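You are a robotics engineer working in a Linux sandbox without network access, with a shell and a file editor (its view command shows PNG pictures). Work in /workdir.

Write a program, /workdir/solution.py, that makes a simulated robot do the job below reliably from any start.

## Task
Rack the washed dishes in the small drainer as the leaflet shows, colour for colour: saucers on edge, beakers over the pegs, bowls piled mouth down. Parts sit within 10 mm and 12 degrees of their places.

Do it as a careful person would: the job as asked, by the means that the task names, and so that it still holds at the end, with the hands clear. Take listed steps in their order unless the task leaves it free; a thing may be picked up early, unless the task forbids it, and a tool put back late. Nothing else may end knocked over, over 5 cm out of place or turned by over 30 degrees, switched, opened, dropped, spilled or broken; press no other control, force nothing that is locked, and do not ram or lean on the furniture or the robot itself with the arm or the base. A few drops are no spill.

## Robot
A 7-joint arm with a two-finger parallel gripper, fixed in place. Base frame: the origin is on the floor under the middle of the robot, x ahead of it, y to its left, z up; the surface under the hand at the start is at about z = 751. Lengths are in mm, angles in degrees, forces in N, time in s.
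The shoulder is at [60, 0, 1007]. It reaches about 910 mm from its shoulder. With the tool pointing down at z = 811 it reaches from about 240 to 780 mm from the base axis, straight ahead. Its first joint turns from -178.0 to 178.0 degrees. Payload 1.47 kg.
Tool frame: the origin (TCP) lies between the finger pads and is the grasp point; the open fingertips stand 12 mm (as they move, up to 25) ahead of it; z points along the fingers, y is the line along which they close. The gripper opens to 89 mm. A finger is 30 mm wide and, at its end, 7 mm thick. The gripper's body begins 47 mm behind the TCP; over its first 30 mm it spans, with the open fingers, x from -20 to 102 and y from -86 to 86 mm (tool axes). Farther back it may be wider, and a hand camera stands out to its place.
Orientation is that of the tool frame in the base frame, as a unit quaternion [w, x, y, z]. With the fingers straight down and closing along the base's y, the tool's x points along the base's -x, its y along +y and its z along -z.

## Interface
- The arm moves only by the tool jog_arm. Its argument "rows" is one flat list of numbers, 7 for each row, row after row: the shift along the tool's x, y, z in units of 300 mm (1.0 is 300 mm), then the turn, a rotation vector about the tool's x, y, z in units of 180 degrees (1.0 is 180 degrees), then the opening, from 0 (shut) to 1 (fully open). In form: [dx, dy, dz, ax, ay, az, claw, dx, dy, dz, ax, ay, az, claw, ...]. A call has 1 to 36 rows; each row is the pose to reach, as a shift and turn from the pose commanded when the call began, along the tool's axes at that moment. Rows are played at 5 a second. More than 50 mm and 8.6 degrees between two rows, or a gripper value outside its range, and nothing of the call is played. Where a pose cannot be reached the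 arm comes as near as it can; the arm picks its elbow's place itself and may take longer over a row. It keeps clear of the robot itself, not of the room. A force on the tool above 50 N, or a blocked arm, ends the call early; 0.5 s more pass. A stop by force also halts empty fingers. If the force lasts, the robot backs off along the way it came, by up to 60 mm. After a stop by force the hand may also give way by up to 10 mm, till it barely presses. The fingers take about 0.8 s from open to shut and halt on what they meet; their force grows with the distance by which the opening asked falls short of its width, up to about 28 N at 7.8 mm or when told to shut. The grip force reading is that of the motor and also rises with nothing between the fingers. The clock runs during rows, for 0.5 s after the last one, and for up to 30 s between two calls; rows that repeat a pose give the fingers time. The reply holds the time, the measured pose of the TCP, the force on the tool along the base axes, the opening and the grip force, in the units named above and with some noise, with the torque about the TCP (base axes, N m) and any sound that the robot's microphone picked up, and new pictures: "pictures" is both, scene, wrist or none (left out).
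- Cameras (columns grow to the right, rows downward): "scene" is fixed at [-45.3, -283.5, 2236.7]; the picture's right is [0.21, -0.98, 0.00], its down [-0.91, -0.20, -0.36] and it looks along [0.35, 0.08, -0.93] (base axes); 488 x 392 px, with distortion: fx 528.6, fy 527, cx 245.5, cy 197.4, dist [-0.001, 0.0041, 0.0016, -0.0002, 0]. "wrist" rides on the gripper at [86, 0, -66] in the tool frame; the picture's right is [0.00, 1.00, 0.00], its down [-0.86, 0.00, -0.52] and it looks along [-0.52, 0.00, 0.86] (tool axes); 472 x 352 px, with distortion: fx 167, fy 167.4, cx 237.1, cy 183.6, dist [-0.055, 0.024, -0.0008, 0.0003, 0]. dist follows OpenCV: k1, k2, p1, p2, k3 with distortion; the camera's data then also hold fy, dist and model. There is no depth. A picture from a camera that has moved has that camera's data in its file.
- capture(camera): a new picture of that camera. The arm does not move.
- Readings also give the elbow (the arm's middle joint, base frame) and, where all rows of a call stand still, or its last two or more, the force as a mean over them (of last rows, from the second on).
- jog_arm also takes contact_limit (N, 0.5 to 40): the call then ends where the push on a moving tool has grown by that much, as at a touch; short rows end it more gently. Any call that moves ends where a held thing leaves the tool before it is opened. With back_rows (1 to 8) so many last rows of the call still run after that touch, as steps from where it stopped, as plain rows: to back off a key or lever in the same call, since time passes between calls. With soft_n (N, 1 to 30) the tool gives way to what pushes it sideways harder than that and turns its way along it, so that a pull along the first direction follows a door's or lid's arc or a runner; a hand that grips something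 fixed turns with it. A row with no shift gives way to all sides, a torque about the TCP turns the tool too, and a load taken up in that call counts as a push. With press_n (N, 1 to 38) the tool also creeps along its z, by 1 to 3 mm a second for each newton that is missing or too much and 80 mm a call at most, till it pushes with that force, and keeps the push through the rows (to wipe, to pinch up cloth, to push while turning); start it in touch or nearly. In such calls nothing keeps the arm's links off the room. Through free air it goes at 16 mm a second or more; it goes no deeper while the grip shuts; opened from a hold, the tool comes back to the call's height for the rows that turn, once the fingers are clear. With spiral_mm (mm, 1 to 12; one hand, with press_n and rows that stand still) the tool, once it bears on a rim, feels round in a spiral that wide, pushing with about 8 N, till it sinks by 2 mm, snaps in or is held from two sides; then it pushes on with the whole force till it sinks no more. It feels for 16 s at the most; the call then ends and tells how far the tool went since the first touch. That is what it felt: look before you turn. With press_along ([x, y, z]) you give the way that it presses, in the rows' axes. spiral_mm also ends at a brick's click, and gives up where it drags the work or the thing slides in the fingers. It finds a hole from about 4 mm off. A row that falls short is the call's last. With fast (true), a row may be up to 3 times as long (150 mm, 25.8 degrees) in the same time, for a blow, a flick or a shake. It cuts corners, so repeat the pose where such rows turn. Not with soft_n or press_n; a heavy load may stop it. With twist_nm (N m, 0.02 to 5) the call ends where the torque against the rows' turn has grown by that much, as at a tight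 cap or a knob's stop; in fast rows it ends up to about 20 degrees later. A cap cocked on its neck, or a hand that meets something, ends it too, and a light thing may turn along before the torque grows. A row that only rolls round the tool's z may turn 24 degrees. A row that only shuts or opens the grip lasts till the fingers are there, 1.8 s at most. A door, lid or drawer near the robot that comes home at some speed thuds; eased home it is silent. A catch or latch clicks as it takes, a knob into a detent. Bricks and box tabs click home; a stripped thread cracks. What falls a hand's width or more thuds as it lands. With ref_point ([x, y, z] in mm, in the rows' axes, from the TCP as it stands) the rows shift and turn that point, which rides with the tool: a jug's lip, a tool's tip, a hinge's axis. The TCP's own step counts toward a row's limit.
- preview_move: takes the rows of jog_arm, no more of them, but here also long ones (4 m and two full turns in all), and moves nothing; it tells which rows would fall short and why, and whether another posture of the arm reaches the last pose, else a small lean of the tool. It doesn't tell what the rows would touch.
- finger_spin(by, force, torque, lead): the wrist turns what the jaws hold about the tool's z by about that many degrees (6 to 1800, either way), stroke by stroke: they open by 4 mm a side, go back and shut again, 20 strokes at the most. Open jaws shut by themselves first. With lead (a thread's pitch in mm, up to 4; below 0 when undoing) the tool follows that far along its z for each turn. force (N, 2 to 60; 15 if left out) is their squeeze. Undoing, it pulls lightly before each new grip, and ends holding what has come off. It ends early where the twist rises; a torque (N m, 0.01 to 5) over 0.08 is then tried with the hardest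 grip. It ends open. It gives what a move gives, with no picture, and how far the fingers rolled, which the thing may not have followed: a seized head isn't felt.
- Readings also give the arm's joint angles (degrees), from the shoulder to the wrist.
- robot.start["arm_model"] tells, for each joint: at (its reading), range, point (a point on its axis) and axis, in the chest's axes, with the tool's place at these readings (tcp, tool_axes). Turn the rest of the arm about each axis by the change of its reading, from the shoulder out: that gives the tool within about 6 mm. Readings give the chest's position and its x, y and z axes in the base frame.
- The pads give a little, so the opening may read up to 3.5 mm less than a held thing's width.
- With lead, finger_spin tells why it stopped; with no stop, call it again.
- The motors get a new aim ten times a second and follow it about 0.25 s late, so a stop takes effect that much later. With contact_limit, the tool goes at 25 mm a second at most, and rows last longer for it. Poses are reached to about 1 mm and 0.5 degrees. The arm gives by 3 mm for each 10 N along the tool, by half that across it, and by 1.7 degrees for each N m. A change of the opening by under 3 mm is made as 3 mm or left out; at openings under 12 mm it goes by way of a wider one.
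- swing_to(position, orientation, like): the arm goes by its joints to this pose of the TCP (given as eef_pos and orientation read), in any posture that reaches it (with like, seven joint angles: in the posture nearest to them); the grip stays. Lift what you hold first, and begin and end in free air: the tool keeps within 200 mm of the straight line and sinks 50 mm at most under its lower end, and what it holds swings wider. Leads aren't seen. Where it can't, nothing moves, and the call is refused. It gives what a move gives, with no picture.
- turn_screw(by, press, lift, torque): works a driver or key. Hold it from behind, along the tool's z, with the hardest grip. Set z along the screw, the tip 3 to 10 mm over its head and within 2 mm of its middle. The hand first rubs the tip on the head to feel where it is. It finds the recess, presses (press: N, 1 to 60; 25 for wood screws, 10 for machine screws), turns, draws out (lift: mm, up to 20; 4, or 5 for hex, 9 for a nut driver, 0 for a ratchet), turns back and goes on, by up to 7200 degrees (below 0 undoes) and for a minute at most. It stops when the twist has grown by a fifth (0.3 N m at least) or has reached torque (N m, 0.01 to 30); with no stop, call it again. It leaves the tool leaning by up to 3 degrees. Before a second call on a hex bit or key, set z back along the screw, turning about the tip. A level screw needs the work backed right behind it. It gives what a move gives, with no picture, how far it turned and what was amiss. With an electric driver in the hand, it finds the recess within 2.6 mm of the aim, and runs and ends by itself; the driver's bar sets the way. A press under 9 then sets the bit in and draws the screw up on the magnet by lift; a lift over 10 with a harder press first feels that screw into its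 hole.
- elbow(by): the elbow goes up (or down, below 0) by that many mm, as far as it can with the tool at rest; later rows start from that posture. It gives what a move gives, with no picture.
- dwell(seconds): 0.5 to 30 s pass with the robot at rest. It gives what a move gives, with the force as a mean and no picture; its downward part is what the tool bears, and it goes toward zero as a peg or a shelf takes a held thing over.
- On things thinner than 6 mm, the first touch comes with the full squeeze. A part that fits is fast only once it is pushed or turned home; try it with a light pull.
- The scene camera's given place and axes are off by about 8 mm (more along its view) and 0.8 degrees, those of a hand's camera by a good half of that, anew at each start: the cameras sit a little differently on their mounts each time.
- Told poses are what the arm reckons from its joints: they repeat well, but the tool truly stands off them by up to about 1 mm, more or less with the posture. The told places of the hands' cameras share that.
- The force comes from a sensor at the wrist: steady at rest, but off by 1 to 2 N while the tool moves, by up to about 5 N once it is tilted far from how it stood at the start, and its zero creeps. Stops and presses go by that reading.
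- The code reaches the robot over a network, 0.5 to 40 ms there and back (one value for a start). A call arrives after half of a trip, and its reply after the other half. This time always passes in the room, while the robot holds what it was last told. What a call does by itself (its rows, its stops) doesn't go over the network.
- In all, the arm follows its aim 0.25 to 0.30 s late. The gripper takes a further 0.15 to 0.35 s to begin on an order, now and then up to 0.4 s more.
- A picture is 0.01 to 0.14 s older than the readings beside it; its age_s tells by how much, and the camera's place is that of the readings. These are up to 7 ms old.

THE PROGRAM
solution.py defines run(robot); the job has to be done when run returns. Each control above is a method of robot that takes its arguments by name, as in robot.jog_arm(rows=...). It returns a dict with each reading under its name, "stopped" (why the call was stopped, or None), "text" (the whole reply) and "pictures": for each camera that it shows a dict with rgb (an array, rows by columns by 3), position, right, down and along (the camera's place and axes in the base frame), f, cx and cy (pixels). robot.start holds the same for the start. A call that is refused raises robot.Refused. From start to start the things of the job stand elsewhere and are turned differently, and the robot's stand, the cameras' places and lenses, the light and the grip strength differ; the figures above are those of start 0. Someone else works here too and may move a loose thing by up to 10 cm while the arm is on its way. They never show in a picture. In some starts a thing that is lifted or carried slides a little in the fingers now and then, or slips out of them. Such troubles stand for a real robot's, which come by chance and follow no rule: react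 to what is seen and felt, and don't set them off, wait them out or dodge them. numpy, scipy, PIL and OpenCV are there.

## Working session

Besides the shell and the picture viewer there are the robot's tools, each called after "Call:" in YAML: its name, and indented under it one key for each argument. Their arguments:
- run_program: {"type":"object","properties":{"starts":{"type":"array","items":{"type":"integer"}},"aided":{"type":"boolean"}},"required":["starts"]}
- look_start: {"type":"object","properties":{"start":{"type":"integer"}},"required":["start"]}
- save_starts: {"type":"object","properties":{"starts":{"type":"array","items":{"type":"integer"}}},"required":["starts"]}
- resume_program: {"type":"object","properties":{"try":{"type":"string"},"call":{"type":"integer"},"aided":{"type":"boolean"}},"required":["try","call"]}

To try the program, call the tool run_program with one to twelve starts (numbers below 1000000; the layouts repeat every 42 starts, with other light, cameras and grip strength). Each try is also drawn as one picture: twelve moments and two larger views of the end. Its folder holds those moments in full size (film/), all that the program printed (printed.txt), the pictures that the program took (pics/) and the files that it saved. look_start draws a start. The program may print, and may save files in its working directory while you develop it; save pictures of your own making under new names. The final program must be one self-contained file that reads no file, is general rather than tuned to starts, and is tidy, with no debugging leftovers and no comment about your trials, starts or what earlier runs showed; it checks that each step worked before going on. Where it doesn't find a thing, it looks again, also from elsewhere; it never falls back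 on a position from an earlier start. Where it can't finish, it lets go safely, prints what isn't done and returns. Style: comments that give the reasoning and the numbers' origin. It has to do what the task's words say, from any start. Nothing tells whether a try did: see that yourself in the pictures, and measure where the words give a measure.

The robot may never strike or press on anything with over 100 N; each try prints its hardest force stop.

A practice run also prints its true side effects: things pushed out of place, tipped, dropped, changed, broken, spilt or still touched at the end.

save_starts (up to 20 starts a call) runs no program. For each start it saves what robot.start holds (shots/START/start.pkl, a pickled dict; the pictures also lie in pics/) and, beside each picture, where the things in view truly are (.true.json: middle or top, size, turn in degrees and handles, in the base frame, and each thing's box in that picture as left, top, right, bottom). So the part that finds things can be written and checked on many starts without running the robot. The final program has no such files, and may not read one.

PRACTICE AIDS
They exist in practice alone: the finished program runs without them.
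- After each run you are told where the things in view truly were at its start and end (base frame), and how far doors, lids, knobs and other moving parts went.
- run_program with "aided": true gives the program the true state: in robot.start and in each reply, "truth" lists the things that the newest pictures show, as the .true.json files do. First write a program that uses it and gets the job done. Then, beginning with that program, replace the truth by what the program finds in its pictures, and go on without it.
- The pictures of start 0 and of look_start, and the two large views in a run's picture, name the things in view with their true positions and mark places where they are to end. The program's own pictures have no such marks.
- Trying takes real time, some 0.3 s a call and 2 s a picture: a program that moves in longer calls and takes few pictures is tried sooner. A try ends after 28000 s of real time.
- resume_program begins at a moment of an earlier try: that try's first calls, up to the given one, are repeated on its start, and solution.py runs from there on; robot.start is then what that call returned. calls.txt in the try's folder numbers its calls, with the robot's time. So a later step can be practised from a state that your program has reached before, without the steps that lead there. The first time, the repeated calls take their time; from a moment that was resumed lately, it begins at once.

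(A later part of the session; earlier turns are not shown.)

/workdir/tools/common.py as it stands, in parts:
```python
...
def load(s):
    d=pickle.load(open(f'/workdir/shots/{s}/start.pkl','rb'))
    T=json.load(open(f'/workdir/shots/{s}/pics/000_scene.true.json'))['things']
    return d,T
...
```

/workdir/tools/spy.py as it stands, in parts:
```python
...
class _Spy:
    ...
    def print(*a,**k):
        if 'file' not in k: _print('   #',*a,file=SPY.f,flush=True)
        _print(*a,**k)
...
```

View /workdir/v/a.png

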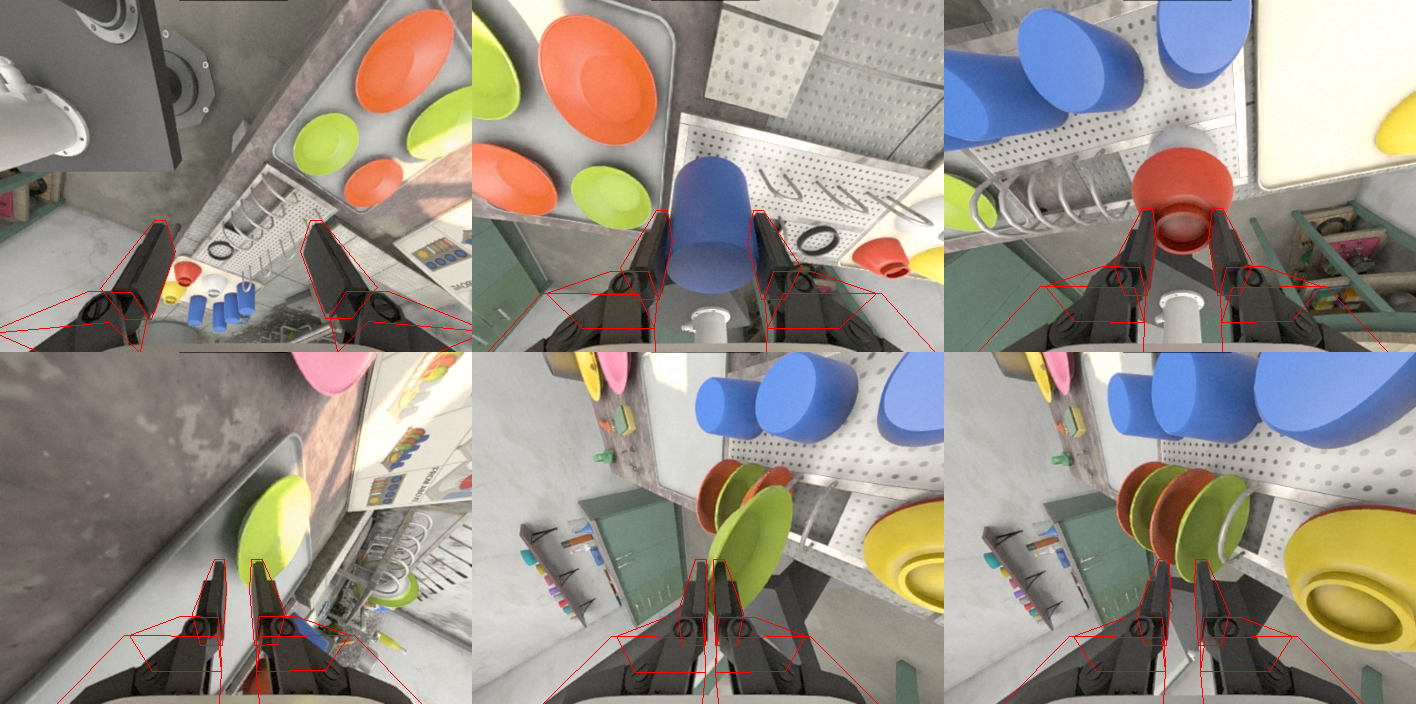

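```bash
cd /workdir && cat src/p0_head.py src/p1_view.py
```

```text
"""Rack the washed dishes in the small drainer, as the leaflet shows."""
import cv2
import numpy as np
from scipy import ndimage
from scipy.optimize import least_squares
from scipy.spatial import cKDTree
from scipy.spatial.transform import Rotation

X, Y, Z = np.eye(3)

HOLE_PITCH = 11.0
HOLES = np.array(
    [(-154.8 + HOLE_PITCH * i, -1.9 + HOLE_PITCH * j, 0) for i in range(29) for j in range(9)]
    + [(26.2 + HOLE_PITCH * i, -84.9 + HOLE_PITCH * j, 0) for i in range(13) for j in range(6)])
RING = np.array([92.0, -54.0, 0.0])
RING_RADIUS = 33.0
PLATE_HEIGHT = 24.0


def unit(v):
    return np.asarray(v, float) / max(np.linalg.norm(v), 1e-9)


def turn(axis, degrees):
    return Rotation.from_rotvec(unit(axis) * np.radians(degrees)).as_matrix()


def level(degrees):
    """The level unit vector with this heading."""
    return np.array([np.cos(np.radians(degrees)), np.sin(np.radians(degrees)), 0.0])


def heading(v):
    return np.degrees(np.arctan2(v[1], v[0]))


class Pose:
    """A frame: its origin p and its axes, the columns of R."""

    def __init__(self, p, R):
        self.p, self.R = np.array(p, float), np.array(R, float)

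    def out(self, points):
        return np.asarray(points, float) @ self.R.T + self.p

    def into(self, points):
        return (np.asarray(points, float) - self.p) @ self.R

    def shifted(self, by):
        return Pose(self.p + by, self.R)


# ---------------------------------------------------------------- cameras

class View:
    """A picture with its camera.

    mount corrects the camera's told place: a shift (mm) and a rotation
    vector (radians), both in the camera's own axes.
    """

    def __init__(self, picture, mount=np.zeros(6)):
        self.rgb = np.asarray(picture["rgb"], np.float32)
        self.focal = np.array([picture["f"], picture.get("fy", picture["f"])])
        self.centre = np.array([picture["cx"], picture["cy"]])
        self.dist = np.array(picture.get("dist", np.zeros(5)), float)
        self.told = Pose(picture["position"], np.column_stack(
            [picture["right"], picture["down"], picture["along"]]))
        self.remount(mount)

    def remount(self, mount):
        self.eye = Pose(self.told.out(mount[:3]),
                        self.told.R @ Rotation.from_rotvec(mount[3:]).as_matrix())

    def project(self, points):
        """Pixels of base-frame points; what is behind the camera lands far outside."""
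        local = self.eye.into(points)
        depth = np.maximum(local[..., 2], 1e-3)
        x, y = (np.clip(local[..., k] / depth, -4, 4) for k in (0, 1))
        k1, k2, p1, p2, k3 = self.dist
        r2 = np.minimum(x * x + y * y, 4)  # the lens model holds only to the corners
        radial = 1 + r2 * (k1 + r2 * (k2 + r2 * k3))
        bent = np.stack([x * radial + 2 * p1 * x * y + p2 * (r2 + 2 * x * x),
                         y * radial + p1 * (r2 + 2 * y * y) + 2 * p2 * x * y], -1)
        return bent * self.focal + self.centre

    def rays(self, pixels):
        """Unit lines of sight through pixels, in the base frame."""
        bent = (np.asarray(pixels, float).reshape(-1, 1, 2) - self.centre) / self.focal
        flat = cv2.undistortPointsIter(bent, np.eye(3), self.dist, None, None,
                                       (cv2.TERM_CRITERIA_COUNT, 30, 0)).reshape(-1, 2)
        rays = np.column_stack([flat, np.ones(len(flat))]) @ self.eye.R.T
        return rays / np.linalg.norm(rays, axis=1, keepdims=True)

    def inside(self, pixels, margin=2):
        size = np.array(self.rgb.shape[1::-1])
        return np.all((pixels >= margin) & (pixels <= size - 1 - margin), axis=-1)

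    def plan(self, middle, half, step):
        """A level square grid round middle: its points, and their pixels."""
        ticks = np.arange(-half, half + step / 2, step)
        points = middle + ticks[None, :, None] * X + ticks[:, None, None] * Y
        return points, self.project(points)


def sample(image, pixels):
    """The image at a two-dimensional array of pixels."""
    return cv2.remap(image, pixels.astype(np.float32), None, cv2.INTER_LINEAR,
                     borderMode=cv2.BORDER_REPLICATE)


def blur(image, sigma):
    return cv2.GaussianBlur(image, (0, 0), sigma)


def log_grey(view):
    """Brightness on a scale on which contrasts don't depend on the light."""
    return np.log(view.rgb.mean(axis=2) + 10)


# ---------------------------------------------------------------- seeing the drainer

def find_rings(view, height):
    """(contrast, place) of what looks like the drainer's dark ring, best first."""
    step = 3.0
    points, pixels = view.plan(np.array([200.0, 0.0, height]), 750, step)
    grey = sample(log_grey(view), pixels)
    contrasts = []
    for angle in range(0, 360, 20):
        def at(radius):
            by = np.round(level(angle) * radius / step).astype(int)
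            return np.roll(grey, (-by[1], -by[0]), (0, 1))
        wall = np.minimum.reduce([at(RING_RADIUS + d) for d in (-3, 0, 3)])
        contrasts.append(np.minimum(at(RING_RADIUS - 12), at(RING_RADIUS + 12)) - wall)
    # Three quarters of the way round have to be dark; a finger may hide the rest.
    score = np.sort(contrasts, axis=0)[4] * view.inside(pixels)
    peaks = (score == ndimage.maximum_filter(score, 15)) & (score > 0.12)
    return sorted(zip(score[peaks], points[peaks]), key=lambda ring: -ring[0])


def ring_seen(view, drainer):
    """The share of the ring that shows dark where this pose of the drainer puts it."""
    spokes = np.array([level(angle) for angle in range(0, 360, 15)])
    radii = RING_RADIUS + np.array([-12, 0, 12])
    points = drainer.out(RING + 4 * Z + radii[:, None, None] * spokes)
    inner, wall, outer = sample(view.rgb, view.project(points)).mean(axis=2)
    return np.mean(wall < 0.7 * np.minimum(inner, outer))


def find_holes(view, middle):
    """Small dark spots on the level of middle: places, pixels and contrasts."""
    points, pixels = view.plan(middle, 310, 1.0)
    grey = sample(log_grey(view), pixels)
    smooth = blur(grey, 1.2)
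    # A hole is darker than all eight of its sides; a wire or an edge is not.
    sides = [np.roll(smooth, by, (0, 1)) for by in
             ((5, 0), (-5, 0), (0, 5), (0, -5), (4, 4), (4, -4), (-4, 4), (-4, -4))]
    contrast = np.minimum.reduce(sides) - smooth
    spot = blur(grey, 3.5) - blur(grey, 1.6)
    peaks = (spot == ndimage.maximum_filter(spot, 7)) & (contrast > 0.04) & view.inside(pixels, 5)
    rows, cols = (index + 6 for index in np.nonzero(peaks[6:-6, 6:-6]))
    places = points[rows, cols]
    for k, (dr, dc) in enumerate(((0, 1), (1, 0))):  # the top of a parabola through the peak
        before, peak, after = (spot[rows + n * dr, cols + n * dc] for n in (-1, 0, 1))
        places[:, k] += 0.5 * (after - before) / np.maximum(2 * peak - before - after, 1e-6)
    return places, view.project(places), contrast[rows, cols]


def match_holes(view, middle):
    """Lay the drainer's hole pattern on the picture, whichever way it is turned.

    Returns the drainer's pose, the matched holes of the pattern and their
    pixels, or None.
    """
    places, pixels, contrast = find_holes(view, middle)
    if len(places) < 40:
        return None
    # Neighbouring holes give the rows' direction, and by their spacing the
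    # plate's height. The counter's dimples are faint and so count for little.
    a, b = cKDTree(places).query_pairs(HOLE_PITCH * 1.2, output_type="ndarray").T
    links = places[a] - places[b]
    lengths = np.linalg.norm(links, axis=1)
    weights = np.minimum(np.minimum(contrast[a], contrast[b]), 0.3) ** 2
    weights *= lengths > HOLE_PITCH * 0.8
    phases = np.exp(4j * np.arctan2(links[:, 1], links[:, 0]))
    weights *= np.real(phases * np.conj(unit_phase(weights @ phases))) > 0.8
    if np.count_nonzero(weights) < 30:
        return None
    yaw = np.degrees(np.angle(weights @ phases)) / 4
    order = np.argsort(lengths)
    pitch = lengths[order][np.searchsorted(np.cumsum(weights[order]), weights.sum() / 2)]

    candidates = []
    strength = np.repeat(np.minimum(contrast, 0.15), len(HOLES))
    for stretch in (0.99, 1.0, 1.01):
        spots = view.eye.p + (places - view.eye.p) * stretch * HOLE_PITCH / pitch
        for quarter in range(4):
            # Every pairing of a spot with a hole votes for a place of the drainer.
            guess = Pose([*middle[:2], spots[0, 2]], turn(Z, yaw + 90 * quarter))
            shifts = (guess.into(spots)[:, None] - HOLES).reshape(-1, 3)
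            votes, edges, _ = np.histogram2d(shifts[:, 0], shifts[:, 1], 400,
                                             [[-200, 200]] * 2, weights=strength)
            votes = blur(votes, 1.3)
            peaks = (votes == ndimage.maximum_filter(votes, 7)) & (votes > 0.85 * votes.max())
            for i, j in zip(*np.nonzero(peaks)):
                # One row off, the pattern fits nearly as well; the ring settles that.
                pose = Pose(guess.out([edges[i] + 0.5, edges[j] + 0.5, 0]), guess.R)
                candidates.append((votes[i, j] * (1 + 0.3 * ring_seen(view, pose)), pose, spots))
    if not candidates:
        return None
    _, pose, scaled = max(candidates, key=lambda candidate: candidate[0])
    local = pose.into(scaled)[:, :2]
    pattern = cKDTree(HOLES[:, :2])
    for within in (2.5, 2.0, 1.2):  # an affine fit takes up what the camera's tilt is off
        gaps, nearest = pattern.query(local)
        good = gaps < within
        if good.sum() < 40:
            return None
        terms = np.column_stack([local, np.ones(len(local))])
        local = terms @ np.linalg.lstsq(terms[good], HOLES[nearest[good], :2], rcond=None)[0]
    return pose, HOLES[nearest[good]], pixels[good]


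def unit_phase(value):
    return value / max(abs(value), 1e-12)


def calibrate(sightings, guess):
    """The drainer's pose and the hand camera's mount that explain all sightings.

    Returns both, and the median miss in pixels.
    """
    def unpack(v):
        return Pose(guess.p + v[:3], turn(Z, v[3]) @ guess.R), np.r_[v[4:7], np.radians(v[7:])]

    def misses(v):
        pose, mount = unpack(v)
        parts = []
        for view, holes, pixels in sightings:
            view.remount(mount)
            parts.append((view.project(pose.out(holes)) - pixels).ravel())
        # The mount is known to be off by about 5 mm and half a degree.
        return np.concatenate(parts + [v[4:7] / 5, v[7:] / 0.5])

    fit = least_squares(misses, np.zeros(10), loss="soft_l1", f_scale=0.7)
    return (*unpack(fit.x), np.median(np.abs(misses(fit.x))))
```

```bash
cd /workdir && cat src/p3_arm.py tools/x2.py tools/spy.py
```

```text
# ---------------------------------------------------------------- the arm

FULL_GAP = 88.9
DOWN = np.diag([1.0, -1.0, -1.0])  # fingers down, camera on the far side: the wrist's mid-range


def tip_ahead(gap):
    """How far the fingertips stand ahead of the TCP.

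    They swing on 55 mm links, which gives the stated 12 mm open and 25 mm at most.
    """
    return np.sqrt(55 ** 2 - (gap / 2 - 9) ** 2) - 30


def tipping(a, b):
    """The rotation vector of the shortest turn from direction a to direction b."""
    across = np.cross(a, b)
    return unit(across) * np.arctan2(np.linalg.norm(across), a @ b)


def angle_between(a, b):
    return np.degrees(np.arccos(np.clip(unit(a) @ unit(b), -1, 1)))


def tool_axes(z, x):
    """Tool axes with the fingers along z and the camera as near toward x as can be."""
    z = unit(z)
    y = unit(np.cross(z, x))
    return np.column_stack([np.cross(y, z), y, z])


class Setback(Exception):
    """A step didn't work out; the job looks at things afresh and tries again."""


class Kinematics:
    """The arm's own model, to choose poses that it reaches with room to spare."""

    def __init__(self, start):
        model = start["arm_model"]
        chest = Pose(start["chest position"], np.transpose(start["chest axes"]))
        self.at = np.array(model["at"])
        self.range = np.array(model["range"])
        self.points = chest.out(model["point"])
        self.axes = np.array([chest.R @ unit(axis) for axis in model["axis"]])
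        self.tool = Pose(chest.out(model["tcp"]), chest.R @ np.transpose(model["tool_axes"]))
        self.shoulder = self.points[0]

    def forward(self, joints):
        """The tool's pose, and a point and the axis of each joint."""
        turns = Rotation.from_rotvec(self.axes * np.radians(joints - self.at)[:, None]).as_matrix()
        link, points, axes = Pose(np.zeros(3), np.eye(3)), [], []
        for point, axis, R in zip(self.points, self.axes, turns):
            points.append(link.out(point))
            axes.append(link.R @ axis)
            link = Pose(link.out(point - R @ point), link.R @ R)
        return Pose(link.out(self.tool.p), link.R @ self.tool.R), np.array(points), np.array(axes)

    def posture(self, pose):
        """Joint angles for a pose with the elbow up (third joint at 0), or None."""
        wrist = pose.p - 200 * pose.R[:, 2] - self.shoulder
        roll = (heading(wrist) - heading(pose.R[:, 0]) + 180) % 360 - 180
        joints = np.array([heading(wrist), 10, 0, 100, 0, 60, roll])
        for _ in range(40):
            tool, points, axes = self.forward(joints)
            miss = np.r_[(pose.p - tool.p) / 300,
                         Rotation.from_matrix(pose.R @ tool.R.T).as_rotvec()]
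            if np.linalg.norm(miss) < 2e-3:
                joints[6] = (joints[6] + 180) % 360 - 180
                return joints
            J = np.vstack([np.cross(axes, tool.p - points).T / 300, axes.T])
            J[:, 2] = 0
            change = J.T @ np.linalg.solve(J @ J.T + 1e-3 * np.eye(6), miss)
            joints += np.degrees(change) * min(1, 0.4 / np.abs(change).max())
        return None

    def spare(self, pose):
        """Degrees that the tightest joint has left at a pose; below 0 if out of reach."""
        joints = self.posture(pose)
        if joints is None:
            return -90.0
        # The arm is at full stretch with its fourth joint near 20, short of that joint's end.
        return min(np.min(joints - self.range[:, 0]), np.min(self.range[:, 1] - joints),
                   joints[3] - 25)


class Arm:
    """Moves given as base-frame poses, on top of jog_arm's relative rows."""

    def __init__(self, robot):
        self.robot = robot
        self.model = Kinematics(robot.start)
        self.opening = robot.start["finger_gap"]
        self._take(robot.start)
        self.aim = self.pose

    def _take(self, reply):
        self.reading = reply
        self.gap = reply["finger_gap"]
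        self.pose = Pose(reply["eef_pos"],
                         Rotation.from_quat(np.roll(reply["orientation"], -1)).as_matrix())

    def _play(self, poses, **options):
        """Play poses as rows. True if the arm got through them."""
        for first in range(0, len(poses), 36):
            chunk, rows = poses[first:first + 36], []
            for pose in chunk:
                rotation = Rotation.from_matrix(self.aim.R.T @ pose.R).as_rotvec()
                rows += [*self.aim.into(pose.p) / 300, *rotation / np.pi,
                         np.clip(self.opening / FULL_GAP, 0, 1)]
            self._take(self.robot.jog_arm(rows=[float(value) for value in rows], **options))
            # Rows count from the commanded pose, which isn't told. After a
            # whole call it is the last row, give or take what the reading
            # shows; after a stop the reading is all there is.
            miss = self.pose.p - chunk[-1].p
            twist = Rotation.from_matrix(chunk[-1].R.T @ self.pose.R).as_rotvec()
            if (self.reading["stopped"] or np.linalg.norm(miss) > 5
                    or np.linalg.norm(twist) > np.radians(3)):
                self.aim = self.pose
                return False
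            self.aim = Pose(chunk[-1].p + 0.4 * miss,
                            chunk[-1].R @ Rotation.from_rotvec(0.4 * twist).as_matrix())
        return True

    def _split(self, pose):
        """Bearing from the shoulder, lean and spin: blending these never winds the wrist up."""
        bearing = heading(pose.p - self.model.shoulder)
        R = turn(Z, -bearing) @ pose.R
        lean = tipping(-Z, R[:, 2])
        spin = heading(Rotation.from_rotvec(-lean).apply(R[:, 0]))
        return np.r_[pose.p, bearing, lean, spin]

    def _line(self, start, end, step):
        """Rows from start to end, step mm and 7 degrees apart at most, eased at both ends."""
        a, b = self._split(start), self._split(end)

        def blend(share):
            v = a + (b - a) * share
            return Pose(v[:3], turn(Z, v[3]) @ Rotation.from_rotvec(v[4:7]).as_matrix()
                        @ turn(Z, v[7]) @ DOWN)

        marks = Rotation.from_matrix([blend(share).R for share in np.linspace(0, 1, 9)])
        turning = 8 * np.degrees((marks[:-1].inv() * marks[1:]).magnitude().max())
        count = int(1.35 * max(np.linalg.norm(end.p - start.p) / step, turning / 7)) + 1
        shares = np.arange(1, count + 1) / count
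        return [blend(s - 0.35 * np.sin(2 * np.pi * s) / (2 * np.pi)) for s in shares]

    def reach(self, *way, step=40, rest=0, **options):
        """Go through the poses in straight lines. True if nothing stopped the arm."""
        poses = []
        for start, end in zip((self.aim, *way), way):
            poses += self._line(start, end, step)
        return self._play(poses + poses[-1:] * rest, **options)

    def move(self, *way, **options):
        if not self.reach(*way, **options):
            raise Setback(self.reading["stopped"] or "the arm fell short of its aim")

    def grip(self, opening):
        """Set the fingers; the repeated rows cover their late start."""
        self.opening = opening
        self._play([self.aim] * 3)

    def swing(self, pose):
        """Go to a pose by the joints, into the elbow-up posture."""
        joints = self.model.posture(pose)
        if joints is None:
            raise Setback("no posture reaches that pose")
        try:
            self._take(self.robot.swing_to(
                position=pose.p.tolist(), like=joints.tolist(),
                orientation=np.roll(Rotation.from_matrix(pose.R).as_quat(), 1).tolist()))
        except self.robot.Refused as refusal:
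            raise Setback(str(refusal)) from refusal
        self.aim = self.pose

def run(robot):
    A=Arm(robot);T=robot.start['truth'];sh=A.model.shoulder
    dr=T[0];D=Pose([*dr['centre'][:2],dr['foot_top_z'][0]+24.3],turn(Z,dr['yaw']))
    fl=D.p[2]-19.8
    def snap(name):
        r=robot.capture(camera='wrist')
        global TR;TR=r['truth']
        dbg(name,[(t['name'][:9],D.into(t['centre']).round().tolist(),t['tilt']) for t in r['truth'] if name in t['name']])
    A.swing(Pose(D.out([60,-60,240]),D.R@turn(Z,90)@DOWN))
    def radial(p,lean): return Pose(p,turn(Z,heading(p-sh))@turn(Y,-lean)@DOWN)
    def at(P,z): return Pose([*P.p[:2],D.p[2]+z],P.R)
    def lost(e):
        dbg('LOST',e);robot.dwell(seconds=2);snap('e');r=robot.capture(camera='scene')
        dbg('AFTER',[(t['name'][:9],D.into(t['centre']).round().tolist(),t['tilt']) for t in r['truth'] if 'tilt' in t])
    def fresh(t):
        return min([u for u in TR if u['name']==t['name']] or [t],key=lambda u:np.linalg.norm(np.subtract(u['centre'],t['centre'])))
    class Moved(Exception): pass
    def still(t):
        if np.linalg.norm(np.subtract(fresh(t)['centre'],t['centre']))>2:
            robot.dwell(seconds=2);snap(t['name']);dbg('MOVED',t['name'],D.into(t['centre']).round(),D.into(fresh(t)['centre']).round());t.update(fresh(t));raise Moved
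    def attempt(f,*a):
        for _ in range(3):
            try: return f(*a)
            except Moved: pass
            except Setback as e: lost(e);return
    B=[t for t in T if 'beaker' in t['name']]
    def beaker(t,x):
        c=np.array([*t['centre'][:2],fl+78-33])
        for lean in (0,10,20,30,40):
            G=radial(c,lean);G=G.shifted(-G.R[:,2]*tip_ahead(59))
            if A.model.spare(at(G,160))>15: break
        dbg('lean',lean)
        A.opening=76;A.move(at(A.aim,130),at(G,110),rest=1);snap('beaker');still(t)
        A.move(G,contact_limit=5);A.grip(0);A.move(G.shifted(25*Z),rest=1);snap('beaker')
        P=radial(D.out([x,56,45]),lean);P=P.shifted(-P.R[:,2]*tip_ahead(59))
        A.move(at(G,160),at(P,160),P.shifted(72*Z),rest=1);snap('beaker')
        A.reach(P.shifted(-6*Z),contact_limit=4);dbg('dz',A.pose.p-P.p)
        A.grip(76);A.move(at(P,125),rest=1);snap('beaker')
    for t,x in zip(B,(-129,-43,43,129)): attempt(beaker,t,x)
    def bowl(k,n):
        t=[t for t in T if n+' dip' in t['name']][0]
        G=radial(np.array([*t['centre'][:2],fl+38+tip_ahead(40)]),0)
        A.opening=52;A.move(at(A.aim,130),at(G,130),G.shifted(30*Z),rest=1);snap(n+' dip');still(t)
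        pass
        A.move(G);A.grip(0);A.move(G.shifted(25*Z),rest=1);snap(n+' dip')
        P=radial(D.out([92,-54,38+tip_ahead(40)+13*k]),0)
        A.move(at(G,135),at(P,135),rest=1);snap(n+' dip')
        A.reach(P.shifted(-10*Z),contact_limit=4);dbg('dz',A.pose.p-P.p)
        A.grip(56);A.move(at(P,135),rest=1);snap('dip')
    for k,n in enumerate(('white','red','yellow')): attempt(bowl,k,n)
    S=[t for t in T if 'saucer' in t['name']]
    sl=np.radians(47.5)
    def grasp(c,n,u,depth=19):
        w=u*np.cos(sl)+n*np.sin(sl);inner=n*np.cos(sl)-u*np.sin(sl)
        rim=c+u*56.8+n*(24-12.5)
        return Pose(rim+w*(24.5-depth),np.column_stack([np.cross(inner,-w),inner,-w]))
    def saucer(t,x):
        c=np.array([*t['centre'][:2],fl+12.5])
        best=[(min(25,A.model.spare(grasp(c,Z,D.R@level(a))))-abs(a+135)/20,a) for a in range(-225,-44,15)]
        a=max(best)[1];dbg('azimuth',a)
        G=grasp(c,Z,D.R@level(a));pre=G.shifted(-G.R[:,2]*35)
        A.opening=18;A.move(at(A.aim,180),at(pre,180),pre,rest=1);snap('saucer');still(t)
        A.move(G,contact_limit=5);A.grip(0);A.move(G.shifted(35*Z),rest=1);snap('saucer')
        P=grasp(D.out([x,-58,45.5]),D.R@X,Z);dbg('spare',A.model.spare(P),A.model.spare(P.shifted(130*Z)))
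        A.move(at(G,180),P.shifted(130*Z),P.shifted(85*Z),rest=1);snap('saucer')
        A.reach(P.shifted(-8*Z),contact_limit=4);dbg('dz',A.pose.p-P.p);snap('saucer')
        A.grip(18);A.move(A.aim.shifted(-P.R[:,2]*40),rest=1,step=15);snap('saucer')
    for t,x in zip(S,(-130,-92,-54,-16)): attempt(saucer,t,x)
    A.move(at(A.aim,220),Pose(D.out([-40,-60,220]),D.R@turn(Z,90)@DOWN));snap('saucer')


# ---- development wrapper
import pickle as _pk
class _Spy:
    def __init__(s,robot):
        s._r=robot;s.start=robot.start;s.Refused=robot.Refused;s.log=[dict(robot.start,name='0',call='start')];s.n=0;s.f=open('trace.txt','w')
    def __getattr__(s,k):
        f=getattr(s._r,k)
        def g(**kw):
            r=f(**kw);s.n+=1
            s.log.append(dict(r,name=str(s.n),call=k,kw=kw))
            if 'eef_pos' in r:
                ex=[l for l in r['text'].split('\n') if l.split(':')[0] not in ('time_s','eef_pos','orientation','contact_force','moment','finger_gap','finger_force','joint angles','elbow','chest position','chest axes') and not l.startswith('joints allow') and 'mean' not in l]
                print(s.n,k[:5],len(kw.get('rows',[]))//7,'t',r['time_s'],r['eef_pos'],'F',r['contact_force'],'gap',r['finger_gap'],r['finger_force'],'J',[int(j) for j in r['joint angles']],(r['stopped'] or '').replace('the force on the tool changed by as much as was asked; the commanded pose now lies on the row\'s line, as far along as the tool got','TOUCH'),*[e for e in ex if not r['stopped'] or r['stopped'] not in e],file=s.f,flush=True)
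            else: print(s.n,k,kw.get('camera'),file=s.f,flush=True)
            return r
        return g
_run=run
_print=print
def run(robot):
    global SPY,print
    SPY=_Spy(robot)
    def print(*a,**k):
        if 'file' not in k: _print('   #',*a,file=SPY.f,flush=True)
        _print(*a,**k)
    try: _run(SPY)
    finally: _pk.dump(SPY.log,open('log.pkl','wb'))
def dbg(*a): _print('   .',*a,file=SPY.f,flush=True)
```

```bash
cd /workdir && cat tools/common.py tools/show.py tools/cal.py tools/hue.py; ls runs tools v | head -120
```

```text
import pickle, json, numpy as np, cv2, glob
def load(s):
    d=pickle.load(open(f'/workdir/shots/{s}/start.pkl','rb'))
    T=json.load(open(f'/workdir/shots/{s}/pics/000_scene.true.json'))['things']
    return d,T
def dframe(T):
    dr=[t for t in T if 'drainer' in t['name']][0]
    a=np.radians(dr['yaw']);R=np.array([[np.cos(a),-np.sin(a),0],[np.sin(a),np.cos(a),0],[0,0,1]])
    return R,np.array([dr['centre'][0],dr['centre'][1],dr['foot_top_z'][0]])
def proj(p,X):
    X=np.atleast_2d(X)-p['position']
    x=X@p['right'];y=X@p['down'];z=X@p['along']
    x=x/z;y=y/z;k1,k2,p1,p2,k3=p['dist'];r=x*x+y*y
    g=1+k1*r+k2*r*r+k3*r**3
    return np.c_[p['f']*(x*g+2*p1*x*y+p2*(r+2*x*x))+p['cx'],p['fy']*(y*g+p1*(r+2*y*y)+2*p2*x*y)+p['cy']]
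def ray(p,uv):
    K=np.array([[p['f'],0,p['cx']],[0,p['fy'],p['cy']],[0,0,1]])
    n=cv2.undistortPointsIter(np.array(uv,float).reshape(-1,1,2),K,np.array(p['dist'],float),None,None,(3,50,1e-9)).reshape(-1,2)
    d=n[:,:1]*p['right']+n[:,1:]*p['down']+p['along']
    return d/np.linalg.norm(d,axis=1,keepdims=True)
def tri(os,ds):
    A=sum(np.eye(3)-np.outer(d,d) for d in ds);b=sum((np.eye(3)-np.outer(d,d))@o for o,d in zip(os,ds))
    return np.linalg.solve(A,b)
def runlog(run):
    return {r['name']:r for r in pickle.load(open('/workdir/runs/'+run+'/log.pkl','rb'))}
def pic(r): return list(r['pictures'].values())[0]
import sys,cv2,numpy as np,pickle
run,cols,scale=sys.argv[1],int(sys.argv[2]),float(sys.argv[3])
L={r['name']:r for r in pickle.load(open(run+'/log.pkl','rb'))}
ims=[]
for n in sys.argv[4:]:
    f=n.endswith('!');n=n.rstrip('!')
    i=list(L[n]['pictures'].values())[0]['rgb'][:,:,::-1]
    if f: i=i[::-1,::-1]
    i=cv2.resize(np.ascontiguousarray(i),(int(472*scale),int(352*scale)),interpolation=cv2.INTER_CUBIC);cv2.putText(i,n,(3,12),0,0.45,(0,255,255),1);ims.append(i)
while len(ims)%cols: ims.append(ims[0]*0)
cv2.imwrite('/workdir/v/a.png',np.vstack([np.hstack(ims[i:i+cols]) for i in range(0,len(ims),cols)]))
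import sys,time
from common import *
exec(open('/workdir/src/p0_head.py').read()+open('/workdir/src/p1_view.py').read())
sets=[('005_start11',11,'d0 d1 d2 d3 d4 d5 sa1 tr3')]+[(f'007_start{s}',s,'d0 d1 d2 d3 d4 d5') for s in (0,3,8,10)]
C={}
for run,s,ns in sets:
    L=runlog(run);d,T=load(s);R,t=dframe(T);D=Pose(t,R)
    S=[]
    for n in ns.split():
        v=View(pic(L[n]));t0=time.time();m=match_holes(v,D.out([92,-54,28]))
        if m is None or len(m[1])<100: continue
        S.append((v,m[1],m[2]));g=m[0]
    pose,mount,e=calibrate(S,g)
    print(s,len(S),'=>',D.into(pose.p).round(1),round(heading(R.T@pose.R[:,0]),2),mount[:3].round(1),np.degrees(mount[3:]).round(2),round(e,3))
    C[s]=(pose.p,pose.R,mount)
pickle.dump(C,open('/workdir/v/cal.pkl','wb'))
s=8;L=runlog('007_start8');P=Pose(*C[s][:2]);ims=[]
def hoop(c,u,w,h):
    r=w/2;a=np.linspace(0,np.pi,12)
    return np.array([c+u*r]+[c+u*r*np.cos(t)+Z*(h-r+r*np.sin(t)) for t in a]+[c-u*r])
for n in ('d0','d2','d4','d5'):
    v=View(pic(L[n]),C[s][2]);im=cv2.resize(v.rgb.astype(np.uint8)[:250,:,::-1],None,fx=2,fy=2,interpolation=cv2.INTER_CUBIC)
    G=[hoop(np.array([x,-57,0]),Y,82,62) for x in range(-152,1,38)]+[hoop(np.array([x,56,0]),X,36,56) for x in (-129,-43,43,129)]
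    G+=[np.array([[-175,-106,0],[175,-106,0],[175,106,0],[-175,106,0],[-175,-106,0]]),np.array([[-163,-94,0],[18,-94,0],[18,-22,0],[-163,-22,0],[-163,-94,0]]),np.array([RING+35*level(a)+10*Z for a in range(0,361,15)])]
    for g in G: cv2.polylines(im,[np.int32((v.project(P.out(g))*2+.5)*16)],False,(0,0,255),1,cv2.LINE_AA,4)
    ims.append(im)
cv2.imwrite('/workdir/v/a.png',np.vstack([np.hstack(ims[:2]),np.hstack(ims[2:])]))
from common import *
import collections
S=collections.defaultdict(list)
def add(p,T):
    hsv=cv2.cvtColor(p['rgb'].astype(np.float32)/255,cv2.COLOR_RGB2HSV)
    for t in T:
        n=t['name']
        if not any(k in n for k in('saucer','beaker','dip')) or t['tilt'] not in(0,180): continue
        r,z={'saucer':(45,8),'beaker':(20,30),'bowl':(30,5)}[n.split()[-1]]
        P=np.array([[np.cos(a)*r*k,np.sin(a)*r*k,z] for a in np.arange(0,6.28,.4) for k in(.5,1)])+t['centre']
        u=proj(p,P).round().astype(int)
        if u.min()<5 or u[:,0].max()>465 or u[:,1].max()>205 or np.linalg.norm(P[0]-p['position'])>500: continue
        S[n]+=list(hsv[u[:,1],u[:,0]])
for s in range(30):
    d,T=load(s);add(d['pictures']['wrist'],T)
for f in glob.glob('/workdir/runs/00[79]*/log.pkl'):
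    for r in pickle.load(open(f,'rb'))[:60]:
        if 'wrist' in r.get('pictures',{}): add(r['pictures']['wrist'],r['truth'])
for n,v in S.items():
    v=np.array(v);v[:,0]=(v[:,0]+60)%360-60;q=[1,5,50,95,99]
    print(n,len(v),np.percentile(v[:,0],q).round(),np.percentile(v[:,1],q).round(2),np.percentile(v[:,2],q).round(2))
exec(open('/workdir/src/p0_head.py').read()+open('/workdir/src/p1_view.py').read()+open('/workdir/src/p3_arm.py').read())
def blocks(gap):
    s,t=gap/2,tip_ahead(gap)
    B=[((-15,15,s,s+7,t),(-15,15,s,s+13,t-40)),((-12,12,s+1,s+19,t-40),(-17,17,s,s+36,t-52)),((-17,17,s,s+38,t-52),(-19,19,8,58,-90))]
    B+=[tuple((a,b,-d,-c,z) for a,b,c,d,z in e) for e in B]
    B+=[((-38,38,-50,50,-72),(-45,45,-55,55,-250))]
    return [np.array([(x,y,f[4]) for f in e for x in f[:2] for y in f[2:4]]) for e in B]
C=pickle.load(open('/workdir/v/cal.pkl','rb'));L=pickle.load(open('/workdir/runs/008_start8/log.pkl','rb'));ims=[]
for i in (0,9,71,129,135,140):
    r=L[max(i-1,0)];v=View(L[i]['pictures']['wrist'],C[8][2]);P=Pose(r['eef_pos'],Rotation.from_quat(np.roll(r['orientation'],-1)).as_matrix())
    im=np.ascontiguousarray((255*(v.rgb/255)**.7).astype(np.uint8)[:,:,::-1])
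    for b in blocks(r['finger_gap'])[:6]: cv2.polylines(im,[cv2.convexHull(np.int32(v.project(P.out(b))))],True,(0,0,255),1)
    cv2.polylines(im,[np.int32(v.project(P.out([[38,y,-72] for y in range(-50,51,10)])))],False,(0,255,0),1)
    ims.append(im)
cv2.imwrite('/workdir/v/a.png',np.vstack([np.hstack(ims[:3]),np.hstack(ims[3:])]))
runs:
002_start1
004_start7
005_start11
006_start11
007_start0
007_start10
007_start3
007_start8
008_start0
008_start8
009_start1
009_start10
009_start2
009_start21
009_start3
009_start4
009_start5
009_start6
009_start7
009_start9

tools:
cal.py
common.py
grid.py
hue.py
j0.py
leaf.py
leaf2.py
leaf3.py
ortho.py
prof.py
ring.py
show.py
spy.py
tab.py
x1.py
x2.py
xlib.py

v:
a.png
b.png
cal.pkl
leaf.png
scene_grid.png
wrist_grid.png
```

```bash
cd /workdir && python tools/show.py runs/007_start8 3 1 start d0 d1 t0 t1 t2 s0 s1 sc; cat tools/x1.py | head -60; cat shots/0/pics/000_scene.true.json | python -c "
import json,sys
d=json.load(sys.stdin)
for t in d['things']: print(t)"
```

```text
def run(robot):
    A=Arm(robot);T=robot.start['truth'];K=Kin(robot.start)
    D,o=dframe(T)
    A.log.append(dict(robot.start,name='start'))
    W=lambda *v: D@np.array(v,float)+o
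    F=lambda z,x: D@frame(z,x)
    up=F([0,0,-1],[0,1,0])
    def go(n,p,R):
        A.go(p,R,hold=2,show=False);A.pic(n)
    import io,contextlib
    with contextlib.redirect_stdout(io.StringIO()): swing(A,K,W(60,-60,260),up)
    go('d0',W(60,-60,200),up)
    go('d1',W(20,-20,140),F([0,0.4,-1],[0,1,0]))
    go('d2',W(20,0,140),F([0,0,-1],[1,0.3,0]))
    go('d3',W(20,0,140),F([-0.45,0,-1],[0,1,0]))
    go('d4',W(20,0,140),F([0.45,0,-1],[0,1,0]))
    go('d5',W(20,0,140),F([0,0,-1],[-1,0.3,0]))
    go('t0',W(310,-20,220),F([.15,0.3,-1],[.5,1,0]))
    go('t1',W(280,30,130),F([0,0,-1],[.5,1,0]))
    go('t2',W(340,140,140),F([.15,0.3,-1],[.5,1,0]))
    A.go(W(0,0,220),up,show=False)
    go('s0',W(-300,-20,220),F([-.15,0.3,-1],[-.5,1,0]))
    go('s1',W(-400,10,110),F([0,1,-1],[0,1,0]))
    A.pic('sc','scene')
    A.save()
{'name': 'small steel drainer', 'centre': [364.0, -153.0, 796.0], 'size': [350.0, 212.0, 89.0], 'yaw': -101.0, 'tilt': 0, 'foot_top_z': [751.0, 840.0], 'box': [163, 184, 282, 294]}
{'name': 'orange saucer', 'centre': [402.0, 247.0, 768.0], 'size': [116.0, 116.0, 25.0], 'yaw': -101.0, 'tilt': 0, 'foot_top_z': [755.0, 780.0], 'box': [81, 179, 120, 217]}
{'name': 'green saucer', 'centre': [375.0, 109.0, 768.0], 'size': [116.0, 116.0, 25.0], 'yaw': -61.0, 'tilt': 0, 'foot_top_z': [755.0, 780.0], 'box': [122, 197, 163, 234]}
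{'name': 'orange saucer', 'centre': [520.0, 81.0, 768.0], 'size': [116.0, 116.0, 25.0], 'yaw': -21.0, 'tilt': 0, 'foot_top_z': [755.0, 780.0], 'box': [145, 155, 184, 190]}
{'name': 'green saucer', 'centre': [547.0, 219.0, 768.0], 'size': [116.0, 116.0, 25.0], 'yaw': 19.0, 'tilt': 0, 'foot_top_z': [755.0, 780.0], 'box': [104, 139, 142, 174]}
{'name': 'blue beaker', 'centre': [456.0, -431.0, 795.0], 'size': [68.0, 68.0, 78.0], 'yaw': -102.0, 'tilt': 180, 'foot_top_z': [755.0, 834.0], 'box': [320, 210, 342, 238]}
{'name': 'blue beaker', 'centre': [438.0, -517.0, 795.0], 'size': [68.0, 68.0, 78.0], 'yaw': -77.0, 'tilt': 180, 'foot_top_z': [755.0, 834.0], 'box': [346, 223, 372, 250]}
{'name': 'blue beaker', 'centre': [419.0, -603.0, 795.0], 'size': [68.0, 68.0, 78.0], 'yaw': -52.0, 'tilt': 180, 'foot_top_z': [755.0, 834.0], 'box': [373, 235, 402, 262]}
{'name': 'blue beaker', 'centre': [321.0, -582.0, 795.0], 'size': [68.0, 68.0, 78.0], 'yaw': -27.0, 'tilt': 180, 'foot_top_z': [755.0, 834.0], 'box': [362, 267, 391, 294]}
{'name': 'white dip bowl', 'centre': [343.0, -435.0, 779.0], 'size': [92.0, 90.0, 46.0], 'yaw': -102.0, 'tilt': 180, 'foot_top_z': [755.0, 802.0], 'box': [309, 249, 341, 280]}
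{'name': 'red dip bowl', 'centre': [242.0, -400.0, 779.0], 'size': [92.0, 90.0, 46.0], 'yaw': -102.0, 'tilt': 180, 'foot_top_z': [755.0, 802.0], 'box': [291, 280, 323, 313]}
{'name': 'yellow dip bowl', 'centre': [219.0, -533.0, 779.0], 'size': [92.0, 90.0, 46.0], 'yaw': -102.0, 'tilt': 180, 'foot_top_z': [755.0, 802.0], 'box': [336, 297, 369, 331]}
{'name': 'cream tray', 'centre': [330.0, -493.0, 758.0], 'size': [280.0, 320.0, 13.0], 'yaw': -102.0, 'tilt': 0, 'foot_top_z': [751.0, 764.0], 'box': [280, 208, 407, 343]}
```

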